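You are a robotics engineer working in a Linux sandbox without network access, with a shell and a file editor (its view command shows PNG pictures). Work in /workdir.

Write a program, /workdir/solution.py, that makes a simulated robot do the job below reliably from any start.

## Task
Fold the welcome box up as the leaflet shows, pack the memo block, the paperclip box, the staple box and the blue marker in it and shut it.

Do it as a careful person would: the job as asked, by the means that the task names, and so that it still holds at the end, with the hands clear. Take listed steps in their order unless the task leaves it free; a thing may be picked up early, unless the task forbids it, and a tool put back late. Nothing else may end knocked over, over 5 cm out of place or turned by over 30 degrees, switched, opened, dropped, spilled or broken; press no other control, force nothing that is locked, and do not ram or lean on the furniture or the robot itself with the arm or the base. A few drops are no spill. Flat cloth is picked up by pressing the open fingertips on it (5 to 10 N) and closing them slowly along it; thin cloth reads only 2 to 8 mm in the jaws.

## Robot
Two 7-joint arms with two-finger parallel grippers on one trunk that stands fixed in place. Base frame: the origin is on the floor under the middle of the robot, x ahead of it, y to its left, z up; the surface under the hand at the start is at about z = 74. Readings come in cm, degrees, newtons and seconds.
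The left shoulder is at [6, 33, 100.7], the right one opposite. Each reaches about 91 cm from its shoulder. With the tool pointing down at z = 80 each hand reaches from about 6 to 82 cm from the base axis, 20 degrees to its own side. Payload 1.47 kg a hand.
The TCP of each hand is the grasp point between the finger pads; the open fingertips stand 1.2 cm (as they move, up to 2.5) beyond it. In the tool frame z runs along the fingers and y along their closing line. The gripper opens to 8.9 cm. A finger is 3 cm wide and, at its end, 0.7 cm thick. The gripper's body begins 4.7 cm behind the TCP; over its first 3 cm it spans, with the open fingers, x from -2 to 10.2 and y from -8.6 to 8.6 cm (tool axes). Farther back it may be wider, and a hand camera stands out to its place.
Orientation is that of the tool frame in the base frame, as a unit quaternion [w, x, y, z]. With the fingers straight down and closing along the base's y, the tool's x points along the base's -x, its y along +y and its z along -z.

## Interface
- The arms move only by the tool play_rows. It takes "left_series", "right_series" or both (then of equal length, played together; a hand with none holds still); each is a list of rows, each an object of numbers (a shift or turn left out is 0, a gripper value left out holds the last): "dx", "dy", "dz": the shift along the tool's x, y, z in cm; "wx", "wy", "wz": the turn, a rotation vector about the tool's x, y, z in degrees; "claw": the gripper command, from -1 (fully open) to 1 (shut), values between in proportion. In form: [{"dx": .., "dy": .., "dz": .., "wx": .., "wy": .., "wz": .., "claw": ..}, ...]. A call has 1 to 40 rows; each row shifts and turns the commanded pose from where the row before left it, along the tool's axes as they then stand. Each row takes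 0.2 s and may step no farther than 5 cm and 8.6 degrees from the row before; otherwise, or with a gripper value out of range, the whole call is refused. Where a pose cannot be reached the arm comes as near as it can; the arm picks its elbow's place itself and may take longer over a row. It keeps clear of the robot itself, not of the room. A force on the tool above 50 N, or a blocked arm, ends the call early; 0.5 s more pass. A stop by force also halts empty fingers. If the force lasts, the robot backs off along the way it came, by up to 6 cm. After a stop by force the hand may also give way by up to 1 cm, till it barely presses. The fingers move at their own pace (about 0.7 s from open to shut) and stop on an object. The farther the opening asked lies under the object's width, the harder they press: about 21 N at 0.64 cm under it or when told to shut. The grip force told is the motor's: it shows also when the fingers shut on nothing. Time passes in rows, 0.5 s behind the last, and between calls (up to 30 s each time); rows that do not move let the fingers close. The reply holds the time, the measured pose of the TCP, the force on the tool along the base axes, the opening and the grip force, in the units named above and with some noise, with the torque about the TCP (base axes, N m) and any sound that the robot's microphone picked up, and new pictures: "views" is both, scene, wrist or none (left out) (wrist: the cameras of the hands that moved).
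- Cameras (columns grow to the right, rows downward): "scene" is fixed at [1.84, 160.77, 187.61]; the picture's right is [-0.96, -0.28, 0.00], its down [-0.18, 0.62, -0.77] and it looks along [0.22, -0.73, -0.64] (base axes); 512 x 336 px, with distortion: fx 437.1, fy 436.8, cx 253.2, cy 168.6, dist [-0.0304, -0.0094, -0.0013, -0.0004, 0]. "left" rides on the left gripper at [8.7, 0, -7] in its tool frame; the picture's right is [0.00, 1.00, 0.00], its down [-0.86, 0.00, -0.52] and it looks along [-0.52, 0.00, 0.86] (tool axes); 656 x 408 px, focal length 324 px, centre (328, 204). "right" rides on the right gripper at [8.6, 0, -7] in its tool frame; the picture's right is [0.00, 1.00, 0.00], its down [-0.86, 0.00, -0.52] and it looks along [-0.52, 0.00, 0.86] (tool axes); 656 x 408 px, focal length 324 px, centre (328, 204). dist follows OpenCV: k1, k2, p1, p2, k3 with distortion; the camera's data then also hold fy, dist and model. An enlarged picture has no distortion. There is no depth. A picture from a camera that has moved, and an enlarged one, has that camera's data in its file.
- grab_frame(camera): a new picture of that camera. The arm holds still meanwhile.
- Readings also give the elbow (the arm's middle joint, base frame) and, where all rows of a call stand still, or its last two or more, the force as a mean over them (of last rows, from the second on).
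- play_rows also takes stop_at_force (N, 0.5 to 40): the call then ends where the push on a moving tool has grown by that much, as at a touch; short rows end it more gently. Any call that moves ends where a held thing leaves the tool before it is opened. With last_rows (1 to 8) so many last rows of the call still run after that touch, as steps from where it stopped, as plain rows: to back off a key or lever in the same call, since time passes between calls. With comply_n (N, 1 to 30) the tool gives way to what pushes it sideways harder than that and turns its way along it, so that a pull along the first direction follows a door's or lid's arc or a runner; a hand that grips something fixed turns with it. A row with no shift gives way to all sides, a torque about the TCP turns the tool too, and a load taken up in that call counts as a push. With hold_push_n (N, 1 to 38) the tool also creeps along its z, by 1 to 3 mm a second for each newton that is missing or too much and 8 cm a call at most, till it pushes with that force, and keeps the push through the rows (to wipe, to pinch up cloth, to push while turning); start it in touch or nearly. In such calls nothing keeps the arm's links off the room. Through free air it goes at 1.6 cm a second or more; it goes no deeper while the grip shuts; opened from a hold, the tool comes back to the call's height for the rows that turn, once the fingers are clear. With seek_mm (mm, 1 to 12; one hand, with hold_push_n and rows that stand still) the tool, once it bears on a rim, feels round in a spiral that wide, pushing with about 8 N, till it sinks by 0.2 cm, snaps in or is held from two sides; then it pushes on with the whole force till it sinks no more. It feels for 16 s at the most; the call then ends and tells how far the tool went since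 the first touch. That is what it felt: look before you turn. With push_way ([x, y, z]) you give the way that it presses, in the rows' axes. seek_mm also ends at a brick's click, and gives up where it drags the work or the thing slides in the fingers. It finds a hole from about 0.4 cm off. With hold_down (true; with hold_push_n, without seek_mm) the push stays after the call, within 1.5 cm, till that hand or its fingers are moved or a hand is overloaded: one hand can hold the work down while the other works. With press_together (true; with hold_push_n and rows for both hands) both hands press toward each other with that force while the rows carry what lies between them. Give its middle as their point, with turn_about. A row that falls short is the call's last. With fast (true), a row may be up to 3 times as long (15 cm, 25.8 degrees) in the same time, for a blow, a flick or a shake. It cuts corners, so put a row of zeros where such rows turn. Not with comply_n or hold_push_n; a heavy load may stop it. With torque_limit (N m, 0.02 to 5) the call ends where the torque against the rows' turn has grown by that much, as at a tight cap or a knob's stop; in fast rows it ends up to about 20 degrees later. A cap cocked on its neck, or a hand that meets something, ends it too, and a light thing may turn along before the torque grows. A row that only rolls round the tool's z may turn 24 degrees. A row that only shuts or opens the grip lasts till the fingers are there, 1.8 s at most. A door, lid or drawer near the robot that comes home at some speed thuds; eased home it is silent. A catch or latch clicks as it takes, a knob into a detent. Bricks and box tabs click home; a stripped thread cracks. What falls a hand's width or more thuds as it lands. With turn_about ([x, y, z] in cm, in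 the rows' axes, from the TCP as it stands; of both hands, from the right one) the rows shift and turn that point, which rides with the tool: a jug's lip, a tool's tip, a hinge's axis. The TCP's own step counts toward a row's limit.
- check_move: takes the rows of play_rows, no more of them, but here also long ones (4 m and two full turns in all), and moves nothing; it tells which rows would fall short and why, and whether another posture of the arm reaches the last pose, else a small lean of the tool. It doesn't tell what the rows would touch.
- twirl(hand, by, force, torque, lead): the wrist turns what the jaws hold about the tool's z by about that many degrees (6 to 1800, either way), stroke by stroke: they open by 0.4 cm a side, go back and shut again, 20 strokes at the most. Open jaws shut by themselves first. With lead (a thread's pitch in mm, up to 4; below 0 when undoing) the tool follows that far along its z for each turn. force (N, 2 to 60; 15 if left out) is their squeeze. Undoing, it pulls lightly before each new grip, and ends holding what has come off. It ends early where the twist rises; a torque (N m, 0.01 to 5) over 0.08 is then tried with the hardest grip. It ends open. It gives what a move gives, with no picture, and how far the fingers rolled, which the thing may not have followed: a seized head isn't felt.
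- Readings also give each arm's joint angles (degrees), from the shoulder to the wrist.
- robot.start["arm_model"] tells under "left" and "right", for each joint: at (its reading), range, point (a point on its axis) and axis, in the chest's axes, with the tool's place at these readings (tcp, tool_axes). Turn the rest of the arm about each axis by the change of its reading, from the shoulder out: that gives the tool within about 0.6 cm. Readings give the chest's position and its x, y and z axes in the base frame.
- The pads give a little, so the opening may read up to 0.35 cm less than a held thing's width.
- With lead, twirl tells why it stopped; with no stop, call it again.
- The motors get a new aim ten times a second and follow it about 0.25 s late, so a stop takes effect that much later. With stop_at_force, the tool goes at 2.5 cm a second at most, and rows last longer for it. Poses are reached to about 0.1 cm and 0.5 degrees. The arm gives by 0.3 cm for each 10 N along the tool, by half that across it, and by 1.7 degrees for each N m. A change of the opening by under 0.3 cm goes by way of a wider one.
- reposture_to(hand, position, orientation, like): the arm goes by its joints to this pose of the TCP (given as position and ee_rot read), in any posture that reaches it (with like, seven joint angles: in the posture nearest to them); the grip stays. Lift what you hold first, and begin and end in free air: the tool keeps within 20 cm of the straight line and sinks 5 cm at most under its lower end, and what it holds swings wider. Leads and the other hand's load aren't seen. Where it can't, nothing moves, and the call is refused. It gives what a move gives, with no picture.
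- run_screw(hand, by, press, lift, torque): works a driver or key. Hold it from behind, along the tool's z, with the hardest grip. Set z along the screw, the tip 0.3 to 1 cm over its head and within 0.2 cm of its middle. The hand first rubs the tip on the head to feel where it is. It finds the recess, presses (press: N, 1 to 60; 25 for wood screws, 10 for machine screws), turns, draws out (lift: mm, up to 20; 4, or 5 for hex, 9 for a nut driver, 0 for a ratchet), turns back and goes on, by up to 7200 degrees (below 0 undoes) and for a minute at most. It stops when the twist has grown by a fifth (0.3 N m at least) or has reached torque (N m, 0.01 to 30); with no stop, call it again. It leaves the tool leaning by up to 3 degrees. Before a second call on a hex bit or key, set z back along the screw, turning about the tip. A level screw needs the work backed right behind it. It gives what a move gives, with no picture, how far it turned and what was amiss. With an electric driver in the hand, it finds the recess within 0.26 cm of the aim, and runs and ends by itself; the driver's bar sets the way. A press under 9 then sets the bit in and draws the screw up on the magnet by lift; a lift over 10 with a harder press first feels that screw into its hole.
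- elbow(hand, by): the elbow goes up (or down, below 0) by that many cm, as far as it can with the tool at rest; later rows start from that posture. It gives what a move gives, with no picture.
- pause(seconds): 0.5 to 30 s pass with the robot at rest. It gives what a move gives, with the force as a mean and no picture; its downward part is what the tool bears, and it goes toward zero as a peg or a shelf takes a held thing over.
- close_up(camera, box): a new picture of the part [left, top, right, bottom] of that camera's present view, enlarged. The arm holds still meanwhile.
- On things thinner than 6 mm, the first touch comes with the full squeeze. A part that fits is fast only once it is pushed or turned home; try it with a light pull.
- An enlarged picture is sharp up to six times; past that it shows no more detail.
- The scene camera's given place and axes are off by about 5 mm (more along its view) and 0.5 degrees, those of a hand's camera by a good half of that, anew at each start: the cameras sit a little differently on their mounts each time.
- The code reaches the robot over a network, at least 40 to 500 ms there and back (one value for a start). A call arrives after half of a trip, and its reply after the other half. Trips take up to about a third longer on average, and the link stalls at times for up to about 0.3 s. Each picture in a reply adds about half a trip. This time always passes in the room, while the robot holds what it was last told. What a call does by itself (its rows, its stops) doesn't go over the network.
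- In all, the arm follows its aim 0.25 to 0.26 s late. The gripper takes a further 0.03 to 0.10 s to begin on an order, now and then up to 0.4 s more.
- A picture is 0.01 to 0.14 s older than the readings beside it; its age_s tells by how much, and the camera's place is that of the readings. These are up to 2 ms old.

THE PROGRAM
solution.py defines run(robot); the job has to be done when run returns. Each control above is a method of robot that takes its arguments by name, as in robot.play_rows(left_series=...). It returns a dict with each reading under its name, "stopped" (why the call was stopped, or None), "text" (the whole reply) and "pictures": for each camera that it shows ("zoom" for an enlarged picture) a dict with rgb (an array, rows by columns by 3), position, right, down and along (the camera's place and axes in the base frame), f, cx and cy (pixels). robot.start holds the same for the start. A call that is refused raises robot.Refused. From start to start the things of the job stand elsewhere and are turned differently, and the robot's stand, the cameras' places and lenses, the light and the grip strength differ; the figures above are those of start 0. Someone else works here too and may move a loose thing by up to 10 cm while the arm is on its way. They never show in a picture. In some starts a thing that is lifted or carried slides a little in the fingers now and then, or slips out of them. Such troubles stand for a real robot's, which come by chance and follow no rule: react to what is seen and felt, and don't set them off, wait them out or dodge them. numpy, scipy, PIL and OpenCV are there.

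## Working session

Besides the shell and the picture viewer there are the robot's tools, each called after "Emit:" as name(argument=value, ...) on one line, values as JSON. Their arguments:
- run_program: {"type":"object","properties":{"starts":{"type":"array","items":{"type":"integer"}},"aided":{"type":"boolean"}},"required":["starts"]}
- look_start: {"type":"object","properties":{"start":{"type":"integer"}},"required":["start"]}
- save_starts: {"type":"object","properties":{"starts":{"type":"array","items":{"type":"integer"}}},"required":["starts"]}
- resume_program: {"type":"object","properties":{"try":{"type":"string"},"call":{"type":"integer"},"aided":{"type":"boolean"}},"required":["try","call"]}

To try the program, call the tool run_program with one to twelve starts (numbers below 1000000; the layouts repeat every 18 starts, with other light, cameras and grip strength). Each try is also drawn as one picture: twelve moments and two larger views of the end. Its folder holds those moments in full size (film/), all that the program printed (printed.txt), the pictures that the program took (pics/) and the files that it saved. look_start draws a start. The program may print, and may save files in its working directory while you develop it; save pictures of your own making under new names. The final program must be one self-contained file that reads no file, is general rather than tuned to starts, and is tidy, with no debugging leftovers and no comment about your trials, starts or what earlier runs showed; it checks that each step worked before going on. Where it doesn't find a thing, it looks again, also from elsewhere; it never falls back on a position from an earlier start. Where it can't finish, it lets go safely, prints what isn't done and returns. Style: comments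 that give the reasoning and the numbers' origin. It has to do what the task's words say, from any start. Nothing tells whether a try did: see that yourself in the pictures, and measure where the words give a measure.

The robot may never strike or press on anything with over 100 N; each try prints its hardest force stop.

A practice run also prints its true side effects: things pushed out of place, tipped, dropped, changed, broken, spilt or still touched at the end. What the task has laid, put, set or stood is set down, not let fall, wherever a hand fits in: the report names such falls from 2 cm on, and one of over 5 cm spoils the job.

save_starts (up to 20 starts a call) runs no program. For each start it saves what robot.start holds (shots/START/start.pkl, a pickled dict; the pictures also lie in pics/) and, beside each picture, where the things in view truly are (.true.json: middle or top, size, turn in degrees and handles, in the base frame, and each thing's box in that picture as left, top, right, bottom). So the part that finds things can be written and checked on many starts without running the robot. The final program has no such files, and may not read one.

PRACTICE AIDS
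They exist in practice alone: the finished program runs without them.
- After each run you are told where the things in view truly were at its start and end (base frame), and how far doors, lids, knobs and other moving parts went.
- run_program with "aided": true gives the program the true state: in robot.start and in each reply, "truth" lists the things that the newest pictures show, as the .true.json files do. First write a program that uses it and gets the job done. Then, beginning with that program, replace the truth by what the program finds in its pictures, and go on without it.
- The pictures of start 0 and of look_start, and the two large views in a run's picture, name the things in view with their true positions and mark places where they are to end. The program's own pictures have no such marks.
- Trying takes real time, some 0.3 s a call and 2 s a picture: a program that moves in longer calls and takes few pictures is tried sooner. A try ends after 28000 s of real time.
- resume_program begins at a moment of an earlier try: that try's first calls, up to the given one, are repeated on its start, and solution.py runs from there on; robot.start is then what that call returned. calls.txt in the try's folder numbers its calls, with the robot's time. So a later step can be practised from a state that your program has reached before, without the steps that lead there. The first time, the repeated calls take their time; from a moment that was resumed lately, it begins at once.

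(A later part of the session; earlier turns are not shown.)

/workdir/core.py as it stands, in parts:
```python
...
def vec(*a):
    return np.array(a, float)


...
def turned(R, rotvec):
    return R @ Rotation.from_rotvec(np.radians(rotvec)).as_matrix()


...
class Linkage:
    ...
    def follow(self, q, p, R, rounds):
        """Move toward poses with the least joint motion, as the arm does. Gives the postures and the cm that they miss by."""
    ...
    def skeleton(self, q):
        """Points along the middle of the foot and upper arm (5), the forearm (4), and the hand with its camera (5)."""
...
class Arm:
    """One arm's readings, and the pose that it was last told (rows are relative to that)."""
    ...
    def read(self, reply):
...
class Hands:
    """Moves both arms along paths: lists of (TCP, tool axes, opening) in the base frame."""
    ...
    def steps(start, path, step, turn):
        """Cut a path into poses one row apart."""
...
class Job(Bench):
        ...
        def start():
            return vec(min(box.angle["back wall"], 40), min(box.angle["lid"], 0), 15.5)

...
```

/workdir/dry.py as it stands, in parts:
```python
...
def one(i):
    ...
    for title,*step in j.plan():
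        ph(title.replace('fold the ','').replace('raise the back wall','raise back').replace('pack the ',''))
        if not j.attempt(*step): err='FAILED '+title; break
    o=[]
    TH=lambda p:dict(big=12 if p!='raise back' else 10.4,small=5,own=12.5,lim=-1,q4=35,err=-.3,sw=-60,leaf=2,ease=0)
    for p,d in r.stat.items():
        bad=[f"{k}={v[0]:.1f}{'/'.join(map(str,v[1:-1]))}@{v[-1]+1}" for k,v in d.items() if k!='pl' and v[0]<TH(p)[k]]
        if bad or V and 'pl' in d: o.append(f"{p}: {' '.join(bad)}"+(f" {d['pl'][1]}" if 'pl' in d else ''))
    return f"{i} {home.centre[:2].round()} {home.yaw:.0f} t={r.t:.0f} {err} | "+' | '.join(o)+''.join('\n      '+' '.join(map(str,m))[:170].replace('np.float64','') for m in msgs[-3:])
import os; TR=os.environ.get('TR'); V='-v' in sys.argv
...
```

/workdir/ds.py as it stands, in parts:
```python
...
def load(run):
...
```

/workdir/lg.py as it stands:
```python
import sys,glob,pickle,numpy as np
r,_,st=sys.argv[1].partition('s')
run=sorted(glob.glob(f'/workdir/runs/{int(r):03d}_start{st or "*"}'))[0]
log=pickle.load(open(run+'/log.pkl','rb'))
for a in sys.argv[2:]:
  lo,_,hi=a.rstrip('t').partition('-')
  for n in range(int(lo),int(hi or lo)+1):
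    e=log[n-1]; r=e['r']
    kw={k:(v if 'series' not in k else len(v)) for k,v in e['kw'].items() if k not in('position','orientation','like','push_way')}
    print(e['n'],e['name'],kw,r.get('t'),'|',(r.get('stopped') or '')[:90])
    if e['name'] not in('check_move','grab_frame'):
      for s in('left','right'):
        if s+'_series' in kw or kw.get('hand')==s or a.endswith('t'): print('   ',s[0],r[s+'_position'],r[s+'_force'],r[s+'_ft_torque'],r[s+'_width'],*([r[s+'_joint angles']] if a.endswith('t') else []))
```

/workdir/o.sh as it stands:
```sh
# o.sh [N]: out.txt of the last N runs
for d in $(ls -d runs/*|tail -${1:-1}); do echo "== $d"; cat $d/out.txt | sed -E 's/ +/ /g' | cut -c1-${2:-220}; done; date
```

```bash
cd /workdir; sh o.sh 2 170
```

```text
== runs/053_start15
== 0 find the blank [0s]
6 survey<calibrate 559:0.92/706:0.91 err[-0.12 -0.06] 0.5
 mounts [ 0.12 -0.08 0.2 0.1 0. 0.21] [-0.14 -0.33 -0.19 -0.01 -0.02 -0.09] [56.69 21.71 74. ] 1.4
== 30 fold the side walls [88s]
36 go<hop<steady 698:0.94/250:0.94/633:0.93 err[ 0.02 -0.05] 0.4
46 go<fold_side<fold_sides 614:0.96/159:1.00 err[-0.06 -0.13] 0.4
59 check<fold_side<fold_sides 335:0.94 err[-0.11 -0.06] -0.3 NS=88(88) NFE=-13(-13) NBE=-14(-13)
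 place [-4.5 -0. ] 5 home [-4.1 -0. ] 5
71 go<hop<bring 679:0.96/721:0.93/423:0.94 err[-0.09 -0.12] -0.3 NS=88(88) NFE=-13(-13) NBE=-14(-13)
81 hop<steady<fold_sides 717:0.93/335:0.97 err[-0.02 -0.02] -0.4 NS=87(88) NFE=-13(-13) NBE=-15(-13)
91 go<fold_side<fold_sides 646:0.92/182:0.93 err[0.05 0.05] -0.3 NS=85(88) NFE=-13(-13) NBE=-14(-13)
104 check<fold_side<fold_sides 349:0.97 err[0.15 0.12] 0.4 FS=92(92) FFE=-31(-30) FBE=-30(-30)
== 104 fold the back ears [396s]
 place [ 1.5 -0. ] 0 home [-2.35 0.58] 6
112 hop<bring<steady 837:0.94/476:0.92 err[-0.1 0.01] 0.0
121 hop<steady<fold_ears 702:0.91/317:0.98 err[0.02 0. ] 0.3
131 go<fold_ear<fold_ears 663:0.91/336:0.92 err[-0.02 0.06] 0.2
138 check<fold_ear<fold_ears 389:0.93 err[0.09 0.09] 0.3 FBE=93(93)
145 go<fold_ear<fold_ears 800:0.92/396:0.94 err[0.01 0.1 ] 0.2 FBE=93(93)
152 check<fold_ear<fold_ears 408:0.93 err[0.1 0.04] 0.2 NBE=90(91)
== 152 fold the front ears [552s]
 place [-1.5 4. ] -10 home [-4.17 4.43] -4
159 hop<bring<steady 468:0.95/837:0.95 err[-0.04 -0.11] 0.3
169 hop<steady<fold_ears 381:0.96/646:0.96 err[ 0.03 -0.09] 0.4
179 go<fold_ear<fold_ears 633:0.97/388:0.96 err[ 0.04 -0.11] 0.5
186 check<fold_ear<fold_ears 439:0.88 err[ 0.11 -0.14] 0.5 FFE=92(90)
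192 go<fold_ear<fold_ears 632:0.94/479:0.93 err[-0.03 -0.13] 0.3 FFE=92(90)
199 check<fold_ear<fold_ears 456:0.89 err[-0.03 -0.15] 0.3 NFE=89(87)
== 199 fold the front wall [695s]
208 go<raise_front<fold_front 733:0.92/172:0.96 err[-0.04 -0.17] 0.3
224 go<fold_front 696:0.89/387:0.92 err[-0.09 -0.19] 0.3 FW=50(49)
 * 235 heard: click, click
== 236 raise the back wall [846s]
245 hop<take_flap<raise_back 903:0.91/335:0.92 err[-0.04 -0.08] 0.4
 place [-0. -2.] 10 home [-4.07 2.22] 6
254 go<take_flap<raise_back 646:0.91/615:0.93 err[-0.02 0.06] 0.3
283 check<raise_back 563:0.85 err[-0.02 0.06] -0.6 BW=37(37)
== 283 fold the far wing [1024s]
 place [ 1.5 -4. ] 20 home [-1.76 -1.88] 26
289 hop<bring<steady 643:0.90/528:0.86 err[-0.15 -0.11] 0.1
300 hop<steady<fold_wing 673:0.88/325:0.97 err[ 0.01 -0.03] -0.4
310 go<fold_wing 571:0.87/494:0.87 err[0.18 0.04] 0.8
325 check<fold_wing 707:0.89 err[ 0.08 -0.01] 0.2
== 325 fold the near wing [1177s]
 place [1.5 0. ] -10 home [-0.31 -0.86] 17
331 hop<bring<steady 827:0.87/517:0.90 err[-0.11 -0.02] -0.2
341 hop<steady<fold_wing 765:0.88/332:0.97 err[0.02 0.01] 0.4
351 go<fold_wing 701:0.88/485:0.89 err[-0.03 -0.03] 0.3
366 check<fold_wing 701:0.87 err[-0.02 -0.13] 0.3
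== 366 fold the flap [1283s]
372 hop<steady<fold_flap 811:0.89/671:0.97 err[ 0. -0.04] -0.3
382 go<fold_flap 794:0.89/834:0.92 err[-0.05 0.08] -0.2
392 check<fold_flap 677:0.91 err[0.15 0.02] 0.3 flap=74(75)
== 392 set the box for packing [1369s]
 place [-6. -8.] -10 home [-3.65 -9.99] 6
398 hop<bring<ready_to_pack 675:0.91/557:0.94 err[-0.02 -0.12] -0.1
406 ready_to_pack 604:0.92/632:0.94 err[-0.06 -0.21] 0.2
== 406 pack the memo block [1393s]
 407 memo block [0.27 0.95] [ 3.79 -35.27] 40 False err [0.14 0.07] z 75.3
 412 memo block [0.96 1. ] [ 3.62 -35.4 ] 37 False err [-0.01 -0.08] z 75.3
 420 memo block [0.98 1. ] [ 0.02 -1.87] 89 True err [ 0.01 -0.17] z 75.2
== 420 pack the paperclip box [1432s]
 424 paperclip box [0.67 0.98] [ 0.66 -26.11] -47 False err [-0.21 -0.23] z 75.4
 429 paperclip box [0.65 0.98] [ 0.83 -25.98] -46 False err [-0.06 -0.08] z 75.4
 437 paperclip box [0.6 0.99] [-5.31 -2.1 ] 89 True err [-0.04 -0.07] z 75.3
== 437 pack the staple box [1477s]
 441 staple box [0.68 0.99] [ -4.77 -31.21] -55 False err [-0.06 -0.08] z 75.3
 446 staple box [0.66 1. ] [ -4.76 -31.12] -53 False err [-0.06 0.02] z 75.3
 454 staple box [0.62 0.97] [ 5.21 -1.87] -90 True err [-0.04 -0.12] z 75.2
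== 454 pack the blue marker [1519s]
 458 blue marker [0.8 0.93] [ 8.71 -42.19] 44 False err [-0.81 -0.58] z 75.3
 463 blue marker [0.91 0.93] [ 9.44 -41.98] 42 False err [-0.11 -0.28] z 75.3
 472 blue marker [0.87 0.92] [0.09 5.13] 0 True err [ 0.31 -0.02] z 75.2
== 472 check the memo block [1565s]
 473 memo block [0.94 0.99] [ 0.01 -1.73] 89 True err [-0.01 -0.03] z 75.2
== 473 check the paperclip box [1567s]
 474 paperclip box [0.61 0.96] [-5.33 -2.12] 88 True err [-0.06 -0.08] z 75.3
== 474 check the staple box [1570s]
 475 staple box [0.62 0.97] [ 5.1 -1.77] 89 True err [-0.16 -0.03] z 75.2
== 475 check the blue marker [1573s]
 476 blue marker [0.85 0.91] [0.02 5.12] 0 True err [ 0.24 -0.03] z 75.2
== 476 shut the box [1576s]
485 go<hop<steady 452:0.97/687:0.91/759:0.97 err[-0.1 -0.17] 0.0
495 go<push_lid<shut 667:0.89/466:0.88 err[-0.08 -0.09] 0.1
525 shut 334:0.96/559:0.94 err[0. 0.05] -0.7 BW=88(88) lid=93(92)
DONE 525 1743
== runs/053_start8
== 0 find the blank [0s]
6 survey<calibrate 557:0.78/844:0.89 err[ 0.16 -0.33] 0.2
 mounts [ 0.12 -0.2 -0.05 0.03 0.19 -0.16] [ 0.32 0.06 0.18 -0.05 0.21 -0.24] [38.18 21.39 74. ] -19.6
== 30 fold the side walls [77s]
36 go<hop<steady 698:0.96/256:0.93/680:0.96 err[-0.06 -0.05] 0.4
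 check 44 right hand would fall short: row 3 (row 3: the arm would meet the other arm; short by 0.5 cm and 6.0 degrees; another posture of the arm reaches the last pose)
TROUBLE 44 the right arm can't reach its work | ['fold_sides', 'fold_side', 'go', 'travel']
53 survey 637:0.95/755:0.95 err[-0.06 -0.03] 0.4
61 go<hop<steady 753:0.97/682:0.94/241:0.98 err[-0.04 -0.04] 0.4
71 go<fold_side<fold_sides 623:0.91/186:0.97 err[-0.2 -0.08] 0.3
83 check<fold_side<fold_sides 346:0.94 err[-0.08 -0.32] 0.2 FS=94(92) FFE=-30(-30) FBE=-31(-30)
 place [-1.5 2. ] 20 home [-1.59 1.99] 21
94 go<hop<bring 727:0.95/359:0.96/577:0.96 err[-0.1 -0.03] -0.2 FS=92(92) FFE=-30(-30) FBE=-31(-30)
105 hop<steady<fold_sides 306:0.94/695:0.95 err[-0.02 0.03] 0.3 FS=92(90) FFE=-34(-30) FBE=-29(-30)
 check 113 right hand would fall short: row 3 (row 3: the arm would meet the other arm; short by 0.3 cm and 3.0 degrees; another posture of the arm reaches the last pose)
TROUBLE 113 the right arm can't reach its work | ['fold_sides', 'fold_side', 'go', 'travel']
122 survey 817:0.96/838:0.95 err[-0.05 0. ] 0.4 FS=92(90) FFE=-33(-30) FBE=-31(-30)
 place [1.5 4. ] 5 home [-1.94 6.26] 26
130 go<hop<bring 816:0.96/373:0.97/647:0.96 err[-0.05 -0. ] 0.4 FS=90(90) FFE=-31(-30) FBE=-31(-30)
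139 hop<steady<fold_sides 306:0.95/561:0.94 err[-0.09 0.09] 0.7 FS=93(90) FFE=-34(-30) FBE=-20(-30)
 check 147 right hand would fall short: row 3 (row 3: the arm would meet the other arm; short by 0.5 cm and 5.0 degrees; another posture of the arm reaches the last pose)
TROUBLE 147 the right arm can't reach its work | ['fold_sides', 'fold_side', 'go', 'travel']
156 survey 817:0.95/739:0.94 err[-0.09 0. ] 0.7 FS=94(90) FFE=-35(-30) FBE=-32(-30)
 place [4.5 2. ] -20 home [ 1.22 10.21] 6
164 go<hop<bring 816:0.95/374:0.97/627:0.97 err[-0.11 0. ] 0.7 FS=90(90) FFE=-31(-30) FBE=-31(-30)
175 hop<steady<fold_sides 301:0.96/711:0.94 err[0.01 0.08] -0.2 FS=92(90) FFE=-33(-30) FBE=-25(-30)
185 go<fold_side<fold_sides 742:0.95/154:1.00 err[-0.05 -0.08] -0.2 FS=91(90) FFE=-33(-30) FBE=-20(-30)
 * 190 5: the arm would meet the robot's body; short by 0.0 cm and 1.0 degrees) right joints allow a turn about the tool's z of
197 check<fold_side<fold_sides 295:0.87 err[-0.03 -0.11] 0.4 NS=84(84) NFE=-0(-1) NBE=-9(-1) FBE=-20(-30)
== 197 fold the back ears [562s]
 place [-1.5 -2. ] 0 home [0.78 7.97] 8
209 go<hop<bring 804:0.97/807:0.96/457:0.88 err[-0.06 -0.01] 0.3
218 hop<steady<fold_ears 832:0.95/290:0.98 err[ 0.01 -0.07] 0.4
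228 go<fold_ear<fold_ears 771:0.92/348:0.97 err[-0.05 -0.05] 0.4
235 check<fold_ear<fold_ears 387:0.95 err[-0.06 0.15] 0.5 FBE=93(91)
242 go<fold_ear<fold_ears 770:0.92/360:0.96 err[-0.07 0.02] 0.5 FBE=92(91)
249 check<fold_ear<fold_ears 425:0.94 err[-0.08 0.06] 0.4 NBE=89(91)
== 249 fold the front ears [699s]
 place [-0. 2.] -10 home [ 0.66 10.26] -2
256 hop<bring<steady 455:0.94/677:0.95 err[-0.07 0.02] 0.5
266 hop<steady<fold_ears 385:0.95/635:0.94 err[-0.08 0.07] -0.0
276 go<fold_ear<fold_ears 622:0.95/403:0.95 err[ 0. -0.05] -0.0
283 check<fold_ear<fold_ears 429:0.89 err[ 0.07 -0.04] -0.2 FFE=91(90)
289 go<fold_ear<fold_ears 751:0.94/340:0.96 err[ 0. -0.03] -0.2 FFE=93(90)
296 check<fold_ear<fold_ears 440:0.89 err[ 0.03 -0.01] -0.3 NFE=92(91)
== 296 fold the front wall [830s]
305 go<raise_front<fold_front 653:0.92/166:0.96 err[0.03 0.05] -0.3
321 go<fold_front 464:0.85/342:0.96 err[-0.14 0.02] -0.1 FW=50(49)
 * 332 heard: click, click
== 333 raise the back wall [986s]
342 hop<take_flap<raise_back 902:0.93/293:0.95 err[-0.03 -0.01] 0.1
 place [0. 0.] 30 home [0.8 9.95] 29
351 go<take_flap<raise_back 633:0.93/651:0.94 err[-0.05 0.07] 0.1
380 check<raise_back 526:0.85 err[-0.19 0.19] 0.3 BW=38(37)
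== 380 fold the far wing [1163s]
 place [-4.5 -4. ] 5 home [-1.18 4.24] 34
386 hop<bring<steady 589:0.91/475:0.95 err[0.01 0.04] 0.6
395 hop<steady<fold_wing 692:0.94/312:0.98 err[0.05 0.07] 0.6
405 go<fold_wing 616:0.92/467:0.91 err[0.04 0.16] 0.7
421 check<fold_wing 769:0.92 err[0.06 0.16] 0.3
== 421 fold the near wing [1267s]
428 go<fold_wing 777:0.92/492:0.87 err[-0.08 0.18] 0.1
443 check<fold_wing 793:0.95 err[0.12 0.04] 0.7
== 443 fold the flap [1346s]
449 hop<steady<fold_flap 841:0.94/695:0.95 err[0.01 0.1 ] 0.8
459 go<fold_flap 832:0.94/804:0.93 err[0.06 0.01] -0.0
469 check<fold_flap 935:0.92 err[0.12 0.17] 0.5 flap=76(76)
== 469 set the box for packing [1435s]
 place [-1.5 -2. ] 0 home [-1.32 2.07] 34
475 hop<bring<ready_to_pack 939:0.93/516:0.91 err[0.09 0.1 ] 0.3
483 ready_to_pack 899:0.92/705:0.93 err[-0.03 0.02] 0.2
== 483 pack the memo block [1458s]
 486 memo block [0.87 0.98] [-14.87 -43.07] -51 False err [-0.02 -0.15] z 75.3
 491 memo block [0.95 1. ] [-14.88 -42.92] -52 False err [-0.07 -0. ] z 75.3
 500 memo block [0.98 0.99] [ 0.17 -1.29] 89 True err [0.07 0.11] z 75.2
== 500 pack the paperclip box [1507s]
 504 paperclip box [0.65 0.97] [ -5.49 -40.38] 45 False err [ 0.03 -0.2 ] z 75.4
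 509 paperclip box [0.61 0.99] [ -5.56 -40.26] 42 False err [-0.07 -0.1 ] z 75.4
 517 paperclip box [0.58 0.99] [-5.2 -2.17] -87 True err [ 0.02 -0.04] z 75.3
== 517 pack the staple box [1542s]
 521 staple box [0.53 0.98] [-10.59 -34.55] 37 False err [0.08 0.1 ] z 75.3
 526 staple box [0.56 1. ] [-10.62 -34.64] 37 False err [ 0.08 -0. ] z 75.3
 534 staple box [0.58 0.99] [ 5.02 -1.72] 90 True err [ 0.07 -0.04] z 75.2
== 534 pack the blue marker [1575s]
 538 blue marker [0.92 0.86] [-21.34 -48.42] -48 False err [-0.07 0.3 ] z 75.3
 543 blue marker [0.94 0.87] [-21.85 -48.38] -48 False err [-0.57 0.2 ] z 75.3
 552 blue marker [0.87 0.91] [0.22 5.02] 0 True err [-0.63 -0.19] z 75.2
== 552 check the memo block [1615s]
 553 memo block [0.94 0.98] [ 0.07 -1.69] -90 True err [-0.02 -0. ] z 75.2
== 553 check the paperclip box [1617s]
 554 paperclip box [0.63 0.98] [-5.14 -2.2 ] -89 True err [ 0.08 -0.05] z 75.3
== 554 check the staple box [1619s]
 555 staple box [0.54 0.98] [ 5.03 -1.74] 89 True err [ 0.08 -0.05] z 75.2
== 555 check the blue marker [1622s]
 556 blue marker [0.86 0.91] [0.27 4.99] 0 True err [-0.57 -0.2 ] z 75.2
== 556 shut the box [1625s]
564 go<hop<steady 391:0.97/890:0.90/709:0.96 err[-0.04 -0.12] 0.1
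574 go<push_lid<shut 877:0.91/430:0.86 err[-0.03 -0.05] 0.2
602 shut 363:0.92/651:0.97 err[-0.04 0.09] -0.1 lid=93(92)
DONE 602 1790
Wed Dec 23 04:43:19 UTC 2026
```

```bash
cd /workdir; cat > t5.py <<'E'
import pickle,sys,numpy as np
exec(open('core.py').read())
np.set_printoptions(suppress=True,precision=1,linewidth=200)
M=pickle.load(open('/workdir/shots/0/start.pkl','rb'))
NM='foot2 foot1 sh sh/up up f0 f1 f2 wrist W h15 h-5 h+5 cam'.split()
for run in sys.argv[1:]:
  log=pickle.load(open(f'runs/{run}/log.pkl','rb')); st=dict(M)
  for e in log:
    r=e['r']; st.update({k:v for k,v in r.items() if k.startswith(('left_','right_'))})
    if e['name']!='check_move': continue
    A={n:Arm(n,st) for n in('left','right')}; n='left' if 'left_series' in e['kw'] else 'right'; a=A[n]; o=A['left' if n=='right' else 'right']
    still=o.linkage.skeleton(np.array([o.joints]))[0]; q=np.array([a.joints]); p,R=a.p,a.R; out=[]
    for w in e['kw'][n+'_series']:
        p1=p+R@vec(w['dx'],w['dy'],w['dz']); R1=turned(R,vec(w['wx'],w['wy'],w['wz']))
        for pp,RR,_ in Hands.steps((p,R,0),[(p1,R1,0)],4,8): q,_=a.linkage.follow(q,pp,RR[None],3)
        p,R=p1,R1; s=a.linkage.skeleton(q)[0]; d=np.linalg.norm(s[:,None]-still,axis=2); d[9:,9:]=99; i,j=np.unravel_index(d.argmin(),d.shape)
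        own=np.linalg.norm(s[8:,None]-s[:5],axis=2); k,l=np.unravel_index(own.argmin(),own.shape)
        out.append((round(d.min(),1),NM[i],NM[j],round(own.min(),1),NM[8+k],NM[l]))
    bad='fall short' in r['text']
    if bad or min(x[0] for x in out)<16 or min(x[3] for x in out)<16: print(run[-7:],e['n'],n,'BAD '+r['text'][29:90] if bad else 'ok',min(out)[:3],min(out,key=lambda x:x[3])[3:],np.array(o.joints))
E
python3 t5.py 053_start8 053_start15 $(cd runs; ls -d 052*) | sed 's/np.float64//g' | cut -c1-220; python3 lg.py 53s8 189-191t
```

```text
_start8 44 right BAD row 3 (row 3: the arm would meet the other arm; short by 0.5  ((11.7), 'W', 'sh') ((40.3), 'wrist', 'up') [ -6.1   9.6   7.  144.6  36.6  39.6  40. ]
_start8 113 right BAD row 3 (row 3: the arm would meet the other arm; short by 0.3  ((14.8), 'W', 'wrist') ((40.3), 'wrist', 'up') [ -7.1   1.6   3.9 155.9  50.   33.1  43.2]
_start8 147 right BAD row 3 (row 3: the arm would meet the other arm; short by 0.5  ((14.6), 'W', 'wrist') ((40.2), 'wrist', 'up') [-18.5   2.9   7.7 154.2  47.4  33.6  43.8]
_start8 183 right ok ((13.4), 'W', 'sh') ((39.4), 'wrist', 'up') [-26.8  15.3  13.4 136.6  27.4  42.8  40.8]
_start8 287 right ok ((15.7), 'h+5', 'foot1') ((38.0), 'wrist', 'sh/up') [-14.2  12.    5.5 140.   26.7  42.3  37.9]
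_start8 319 right ok ((14.5), 'W', 'wrist') ((35.8), 'wrist', 'sh/up') [-14.   11.6   5.6 140.9  27.2  40.9  37.5]
_start0 42 right ok ((14.5), 'W', 'wrist') ((40.1), 'wrist', 'sh/up') [-18.1  -2.5   6.9 161.6  62.4  27.4  43.6]
_start0 130 left ok ((23.9), 'foot2', 'h+5') ((15.1), 'h-5', 'foot2') [ 62.7  65.7   5.4  54.5  15.7  44.  124.5]
_start0 205 right ok ((12.3), 'W', 'wrist') ((39.0), 'wrist', 'up') [-30.6  -3.3  12.4 168.1  58.8  26.6  36.2]
start11 42 right ok ((14.4), 'W', 'wrist') ((40.4), 'wrist', 'up') [ -8.3  11.5  11.3 142.7  38.6  36.5  42.6]
start11 99 right ok ((15.1), 'W', 'wrist') ((40.4), 'wrist', 'up') [ 33.1   7.8 -25.5 124.9   4.7  48.3 167.7]
start11 196 right ok ((14.6), 'W', 'wrist') ((38.0), 'wrist', 'sh/up') [-19.7  14.5   8.4 136.9  26.   41.   40.3]
start11 409 right ok ((61.8), 'h-5', 'foot1') ((15.0), 'wrist', 'sh') [-34.9 -15.1   4.8 115.7   1.4  79.2  -9.4]
start12 42 right ok ((14.9), 'W', 'wrist') ((40.3), 'wrist', 'up') [ -8.3  19.7  10.1 131.2  37.6  36.   51.3]
start16 42 right ok ((14.7), 'W', 'wrist') ((39.3), 'wrist', 'up') [-10.   20.2   1.7 129.7  41.3  38.3  48. ]
start17 42 right ok ((14.4), 'W', 'f2') ((39.2), 'wrist', 'up') [-20.1  19.3   9.1 130.7  32.5  40.9  44.9]
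_start3 41 right ok ((15.7), 'W', 'wrist') ((29.3), 'wrist', 'sh') [ 19.1   6.8  10.3 151.2  80.4  16.2  55.1]
_start3 330 left ok ((31.2), 'foot2', 'h+5') ((15.5), 'h+5', 'foot1') [ 51.6  40.7   6.4 100.5  42.6  24.3  95. ]
_start8 42 right BAD row 3 (row 3: the arm would meet the other arm; short by 0.5  ((11.7), 'W', 'sh') ((40.3), 'wrist', 'up') [ -6.4   8.8   7.5 145.9  37.9  38.   38.2]
_start9 41 right ok ((15.5), 'W', 'wrist') ((31.6), 'wrist', 'sh') [ 15.    4.3  10.1 154.5  80.1  18.5  51. ]
_start9 129 left ok ((20.7), 'h15', 'wrist') ((15.9), 'wrist', 'sh') [ 31.8  28.9  14.9 119.8  31.5  23.5  90.2]
189 play_rows {'right_series': 19, 'hold_push_n': 9.0} 275.0 | 
    l [44.67, 35.65, 76.52] [0.0, -3.3, 34.3] [0.16, 0.03, 0.38] 6.88 [-26.9, 15.2, 13.5, 136.6, 27.6, 42.6, 40.6]
    r [26.31, 30.98, 76.14] [-8.2, 2.7, 1.5] [0.08, 0.09, -0.17] 5.99 [67.8, 54.6, 6.4, 69.5, -4.2, 56.2, 86.6]
190 play_rows {'right_series': 14, 'hold_push_n': 9.0} 277.0 | 
    l [44.87, 35.68, 76.5] [2.2, -3.7, 35.1] [0.06, -0.4, 0.33] 6.88 [-27.1, 15.2, 13.8, 136.8, 28.3, 41.9, 39.4]
    r [26.55, 30.8, 76.48] [-6.8, 1.3, -1.7] [-0.04, 0.11, 0.19] 5.99 [69.3, 54.8, 10.9, 69.5, -26.8, 59.2, 103.0]
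191 play_rows {'right_series': 15} 280.6 | 
    l [44.98, 35.67, 76.47] [2.9, -1.8, 35.2] [0.07, -0.63, 0.22] 6.91 [-27.2, 15.2, 14.0, 137.0, 28.7, 41.3, 38.8]
    r [34.82, 29.14, 79.25] [-2.6, 0.5, 6.1] [0.06, -0.04, 0.06] 6.06 [52.3, 56.5, 22.3, 64.1, -21.5, 62.3, 88.7]
```

```bash
cd /workdir && ls && wc -l src/*.py && cat mk.sh && cat src/motion.py
```

```text
an1.py
an2.py
core.py
dry.py
ds
ds.py
fake.py
items.py
kin.py
lay.py
lg.py
lib0.py
mk.sh
o.sh
old
pics
plan.py
runs
sh2.py
shots
show.py
solution.py
src
start0
t1.py
t2.py
t3.py
t4.py
t5.py
v
vt.py
vt1.py
vt2.py
vt3.py
vt4.py
   223 src/bench.py
   144 src/blank.py
    75 src/blank_old1.py
    84 src/dev.py
    40 src/dev_old1.py
    46 src/e1.py
    85 src/e2.py
    90 src/e3.py
   591 src/job.py
   510 src/job_old1.py
   502 src/job_old2.py
   545 src/job_old3.py
   351 src/motion.py
   264 src/motion_old1.py
   331 src/motion_old2.py
   192 src/sight.py
    77 src/things.py
  4150 total
#!/bin/bash
# mk.sh final | mk.sh [extra python] : builds solution.py
cd /workdir; cat src/motion.py src/blank.py src/sight.py src/things.py src/bench.py src/job.py > core.py
if [ "$1" = final ]; then cp core.py solution.py; else (cat core.py src/dev.py; echo "$1") > solution.py; fi
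python3 -c "import ast;ast.parse(open('/workdir/solution.py').read())"
import copy
import re
from contextlib import suppress
from itertools import pairwise, product

import cv2
import numpy as np
from scipy.spatial.transform import Rotation

# ---------------------------------------------------------------- geometry helpers

DOWN = np.diag([-1.0, 1.0, -1.0])   # fingers down, camera on the side of -x
UP = np.array([0.0, 0.0, 1.0])


class Failed(Exception):
    """This go at a step didn't work."""


class OutOfReach(Failed):
    """An arm can't get at its work where the box lies now."""


def require(condition, otherwise):
    if not condition:
        raise Failed(otherwise)


def vec(*a):
    return np.array(a, float)


def unit(a):
    return np.asarray(a, float) / np.linalg.norm(a)


def rot(axis, degrees):
    return Rotation.from_rotvec(unit(axis) * np.radians(degrees)).as_matrix()


def rot_x(degrees):
    return rot((1, 0, 0), degrees)


def rot_y(degrees):
    return rot((0, 1, 0), degrees)


def rot_z(degrees):
    return rot((0, 0, 1), degrees)


def turn_between(R0, R1):
    """Rotation vector (degrees, in R0's axes) that takes R0 to R1."""
    return np.degrees(Rotation.from_matrix(R0.T @ R1).as_rotvec())


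def turned(R, rotvec):
    return R @ Rotation.from_rotvec(np.radians(rotvec)).as_matrix()


def from_quat(q):
    return Rotation.from_quat([q[1], q[2], q[3], q[0]]).as_matrix()


def to_quat(R):
    x, y, z, w = Rotation.from_matrix(R).as_quat()
    return [float(w), float(x), float(y), float(z)]


def heading(R):
    """How far a hand is turned from DOWN about the vertical, once it is set upright the shortest way."""
    return np.degrees(np.arctan2(-R[1, 0] - R[0, 1], R[1, 1] - R[0, 0]))


def sin(degrees):
    return np.sin(np.radians(degrees))


def cos(degrees):
    return np.cos(np.radians(degrees))


def wrap(degrees):
    return (degrees + 180.0) % 360.0 - 180.0


# ---------------------------------------------------------------- the arms

OPEN = 8.9
WRIST = 24.7    # from the TCP back to the wrist's middle, by the arm model


def tip_reach(width):
    """How far the fingertips stand beyond the TCP at this opening.

    Each finger rides on a 5.5 cm crank; touching the table gives 1.24 cm open and 2.46 cm shut.
    """
    return np.sqrt(5.5 ** 2 - (width / 2 - 0.9) ** 2) - 2.965


def claw_for(width):
    return float(np.clip(1.0 - 2.0 * width / OPEN, -1.0, 1.0))


def pose_for(point, R, opening, x=0.0, finger=0):
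    """The pose that brings a fingertip to a point.

    x picks the place across the finger (its corners are at +-1.5), finger the pad (-1 or 1; 0 is
    midway between them).
    """
    return point - R @ vec(x, finger * opening / 2, tip_reach(opening)), R, opening


def backed(pose, distance, opening=None):
    """The pose drawn back along the fingers."""
    p, R, width = pose
    return p - distance * R[:, 2], R, width if opening is None else opening


def raised(pose, height):
    return (pose[0] + height * UP, *pose[1:])


def hull(pose):
    """Outermost points of the hand: fingertips, knuckles, body, camera and wrist."""
    p, R, opening = pose
    tip, half = tip_reach(opening), opening / 2
    points = [(sx * x, sy * y, z) for sx in (-1, 1) for sy in (-1, 1)
              for x, y, z in ((1.5, half + 0.7, tip), (2.0, half + 4.2, -4.7), (3.7, 4.0, -8.0), (4.0, 4.0, -WRIST))]
    return p + np.array(points + [(10.2, -2.0, -6.0), (10.2, 2.0, -6.0)]) @ R.T


def crowding(a, b):
    """By how much two sets of skeleton points are nearer than 15 cm; check_move objects from 12 cm on."""
    return np.maximum(0, 15 - np.linalg.norm(a[:, :, None] - b[:, None], axis=3).min((1, 2)))


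class Linkage:
    """An arm's joints as the robot describes them, worked out for many postures (rows of q) at once."""

    def __init__(self, model, chest, chest_axes):
        self.zero, self.range = np.array(model["at"]), np.array(model["range"])
        self.points = chest + np.array([*model["point"], model["tcp"]]) @ chest_axes
        self.axes, self.tool = np.array(model["axis"]) @ chest_axes, (model["tool_axes"] @ chest_axes).T

    def forward(self, q):
        """The joints' points with the TCP last, the joints' axes, and the tool's axes."""
        R, points, axes = np.eye(3)[None], [np.tile(self.points[0], (len(q), 1))], []
        for i, axis in enumerate(self.axes):
            R = R @ Rotation.from_rotvec(np.outer(q[:, i] - self.zero[i], axis), degrees=True).as_matrix()
            points.append(points[-1] + R @ (self.points[i + 1] - self.points[i]))
            axes.append(R @ axis)
        return np.stack(points, 1), np.stack(axes, 1), R @ self.tool

    def follow(self, q, p, R, rounds):
        """Move toward poses with the least joint motion, as the arm does. Gives the postures and the cm that they miss by."""
        for _ in range(rounds + 1):
            points, axes, tool = self.forward(q)
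            # A radian of turn counts as 20 cm.
            miss = np.c_[p - points[:, 7], 20 * Rotation.from_matrix(R @ tool.swapaxes(1, 2)).as_rotvec()]
            J = np.concatenate([np.cross(axes, points[:, 7:] - points[:, :7]), 20 * axes], 2)
            step = np.degrees(J @ np.linalg.solve(J.swapaxes(1, 2) @ J + np.eye(6), miss[..., None]))[..., 0]
            q = q + step * 25 / np.maximum(25, abs(step).max(1, keepdims=True))
        return q, np.linalg.norm(miss, axis=1)

    def skeleton(self, q):
        """Points along the middle of the foot and upper arm (5), the forearm (4), and the hand with its camera (5)."""
        points, axes, tool = self.forward(q)
        shoulder, upper, elbow, wrist, tcp = (points[:, i] for i in (0, 2, 3, 4, 7))
        fore = axes[:, 4] * np.sum((elbow - wrist) * axes[:, 4], 1, keepdims=True)
        hand = [tcp + tool @ vec(*a) for a in ((0, 0, -WRIST), (0, 0, -15), (0, -5, -5), (0, 5, -5), (8.7, 0, -7))]
        return np.stack([shoulder - 22 * UP, shoulder - 11 * UP, shoulder, (shoulder + upper) / 2, upper]
                        + [wrist + s * fore for s in (1, 0.67, 0.33, 0)] + hand, 1)


class Arm:
    """One arm's readings, and the pose that it was last told (rows are relative to that)."""

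    def __init__(self, name, start):
        self.name, self.side = name, 1 if name == "left" else -1
        self.linkage = Linkage(start["arm_model"][name], np.array(start["chest position"]), np.array(start["chest axes"]))
        self.shoulder, self.mount = self.linkage.points[0], np.zeros(6)
        self.read(start)
        self.opening = min(self.width, OPEN)

    def read(self, reply):
        n = self.name
        self.pos, self.ori = np.array(reply[n + "_position"]), from_quat(reply[n + "_ee_rot"])
        self.force = np.array(reply.get(n + "_mean force", reply[n + "_force"]))
        self.torque = np.array(reply[n + "_ft_torque"])
        self.width, self.joints = reply[n + "_width"], reply[n + "_joint angles"]
        # Rows count from the commanded pose, which force control and stops shift unseen. It is
        # the measured pose less the arm's give: 0.03 cm/N along the tool, half of that across it.
        self.p, self.R = self.pos - self.ori @ (vec(0.015, 0.015, 0.03) * (self.ori.T @ self.force)), self.ori

    @property
    def pose(self):
        return self.p, self.R, self.opening

    def bearing(self, point):
        return np.degrees(np.arctan2(*(point - self.shoulder).T[1::-1]))

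    def elbow_up(self, bearing, roll):
        """Joint angles with the elbow over the line to the hand; at roll 0 the camera is on the side away from the shoulder."""
        return np.stack(np.broadcast_arrays(-self.side * bearing, 0, 0, 115, 0, 65, self.side * roll), -1)

    def rehearse(self, poses, turns, shifts):
        """Play poses through on the model, turned about the vertical and shifted in many ways at once.

        Gives for each way how strained it is (0 is at ease), and the arm's skeleton at each pose.
        """
        spin = Rotation.from_rotvec(np.outer(turns, UP), degrees=True).as_matrix()
        first, upright = shifts + spin @ poses[0][0], heading(poses[0][1])
        bearing = self.bearing(first)
        q = self.elbow_up(bearing, wrap(upright + turns + 180 - bearing))
        q = self.linkage.follow(q, first + 10 * UP, spin @ rot_z(upright) @ DOWN, 6)[0]
        strain, skeletons, (low, high) = np.zeros(len(q)), [], self.linkage.range.T
        for i, (p, R, _) in enumerate(poses):
            q, miss = self.linkage.follow(q, shifts + spin @ p, spin @ R, 2 if i else 7)
            skeletons.append(self.linkage.skeleton(q))
            # Near a joint's end the arm swings its elbow out; the elbow itself is straight at 23 degrees.
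            at_end, straight = np.maximum(0, 10 - np.minimum(q - low, high - q).min(1)), np.maximum(0, 55 - q[:, 3])
            strain = np.maximum(strain, 3 * np.maximum(0, miss - 0.3) + 0.04 * at_end + 0.15 * straight
                                + crowding(skeletons[-1][:, :5], skeletons[-1][:, 8:]))
        return strain, skeletons

    def handy(self, point, near=40, far=52):
        """The nearest place at this height where the upright hand is neither cramped nor stretched."""
        out = (point - self.shoulder) * vec(1, 1, 0)
        return point + (np.clip(np.linalg.norm(out), near, far) - np.linalg.norm(out)) * unit(out)

    def upright_at(self, point):
        """The upright pose at a point that leaves the last joint about as it is."""
        return point, rot_z(heading(self.R) + self.bearing(point) - self.bearing(self.p)) @ DOWN, self.opening

    def fingers(self):
        """The corners of the fingers and their knuckles, a little too large, as convex bodies."""
        half, tip = self.width / 2, tip_reach(self.width)
        shapes = [(1.75, [(half - 0.3, tip), (half + 1, tip), (half - 0.3, tip - 4.5), (half + 2, tip - 4.5)]),
                  (2.0, [(half, tip - 4.5), (half + 2.4, tip - 4.5), (0.5, -8), (half / 2 + 5, -7)])]
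        return [self.pos + np.array([(sx * x, sy * y, z) for sx in (-1, 1) for y, z in profile]) @ self.ori.T
                for x, profile in shapes for sy in (-1, 1)]

    def limbs(self):
        """The same for the gripper's body, its camera and the forearm."""
        blocks = [((-4, 4), (-4.5, 4.5), (-6, -WRIST - 4)), ((4, 11), (-2.5, 2.5), (-5, -11))]
        forearm = self.linkage.skeleton(np.array([self.joints]))[0, [5, 8], None] + list(product((-4, 4), repeat=3))
        return [self.pos + np.array(list(product(*block))) @ self.ori.T for block in blocks] + [np.vstack(forearm)]


class Hands:
    """Moves both arms along paths: lists of (TCP, tool axes, opening) in the base frame."""

    def __init__(self, robot):
        self.robot = robot
        self.left, self.right = Arm("left", robot.start), Arm("right", robot.start)
        self.arms, self.heard = (self.left, self.right), ""

    def other(self, arm):
        return self.left if arm is self.right else self.right

    def take(self, reply):
        self.heard += reply["text"]
        self.left.read(reply)
        self.right.read(reply)
        return reply

    @staticmethod
    def steps(start, path, step, turn):
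        """Cut a path into poses one row apart."""
        poses, (p0, R0, w0) = [], start
        for p1, R1, w1 in path:
            rotvec = turn_between(R0, R1)
            n = int(max(1, np.ceil(max(np.linalg.norm(p1 - p0) / step, np.linalg.norm(rotvec) / turn) - 1e-6)))
            for s in np.arange(1, n + 1) / n:
                poses.append((p0 + (p1 - p0) * s, turned(R0, rotvec * s), w0 + (w1 - w0) * s))
            p0, R0, w0 = p1, R1, w1
        return poses

    @staticmethod
    def rows(arm, poses):
        rows, (p0, R0, w0) = [], arm.pose
        for p, R, w in poses:
            shift = np.r_[R0.T @ (p - p0), turn_between(R0, R)]
            rows.append(dict(zip(("dx", "dy", "dz", "wx", "wy", "wz"), map(float, shift))))
            if abs(w - w0) > 1e-6:
                rows[-1]["claw"] = claw_for(w)
            p0, R0, w0 = p, R, w
        return rows

    def move(self, arm, *path, step=4.0, turn=8.0, push=None, carrying=False, **options):
        """Follow a path, pressing with the force vector `push` if given; tells whether it got to the end."""
        poses = self.steps(arm.pose, path, step, turn)
        while poses:
            if push is not None:
                options.update(hold_push_n=float(np.linalg.norm(push)), push_way=[float(a) for a in arm.R.T @ unit(push)])
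            reply = self.take(self.robot.play_rows(**{arm.name + "_series": self.rows(arm, poses[:40])}, **options))
            why = reply["stopped"] or ""
            row = re.search(r"row (\d+)", why)
            done = min(int(row.group(1)) if row else 40, len(poses))
            arm.opening = poses[done - 1][2]
            # Card that touches both fingers counts as held, so letting off it ends a call too.
            if "held thing left" in why and not carrying:
                poses = self.steps(arm.pose, poses[done:] or poses[-1:], step, turn)
            elif why and ("stop_at_force" in options or "held thing left" in why):
                return False
            elif why or push is None and "short by" in reply["text"] and np.linalg.norm(arm.p - poses[done - 1][0]) > 1:
                raise Failed(f"the {arm.name} arm was stopped")
            else:
                poses = poses[done:]
        return True

    def shift(self, arm, by, **options):
        return self.move(arm, (arm.p + by, arm.R, arm.opening), **options)

    def grip(self, arm, opening):
        return self.move(arm, *[(arm.p, arm.R, opening)] * 2)

    def press(self, arm, force, rows, **options):
        self.move(arm, *[arm.pose] * rows, push=force, **options)

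    def rest(self, seconds=0.5):
        self.take(self.robot.pause(seconds=seconds))

    def reachable(self, arm, path):
        return "fall short" not in self.robot.check_move(**{arm.name + "_series": self.rows(arm, path)})["text"]

    def travel(self, arm, via, hover, then=()):
        """Go to `hover` by the free point `via`, where the arm takes up a posture that also reaches `then`.

        The last joint ends with the camera toward the shoulder, so near there both windings are tried.
        """
        work = arm.bearing((then or [hover])[0][0])
        roll = wrap(heading(hover[1]) + 180 - work)
        for winding in [roll] + [roll - 360 * np.sign(roll)] * bool(abs(roll) > 120):
            self.reposture(arm, via, winding + work - arm.bearing(via))
            if self.reachable(arm, [hover, *then]):
                return self.move(arm, hover)
        raise OutOfReach(f"the {arm.name} arm can't reach its work")

    def reposture(self, arm, point, roll):
        """Stand upright at a free point with the elbow up; at roll 0 the camera is on the side away from the shoulder."""
        bearing, roll = arm.bearing(point), np.clip(roll, -160, 160)
        like = arm.elbow_up(bearing, roll)
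        try:
            self.take(self.robot.reposture_to(hand=arm.name, position=[float(a) for a in point], like=[float(a) for a in like],
                                              orientation=to_quat(rot_z(bearing + roll + 180) @ DOWN)))
        except self.robot.Refused:
            # Rows get there too, but leave the elbow where it is.
            self.move(arm, arm.upright_at(point))
```

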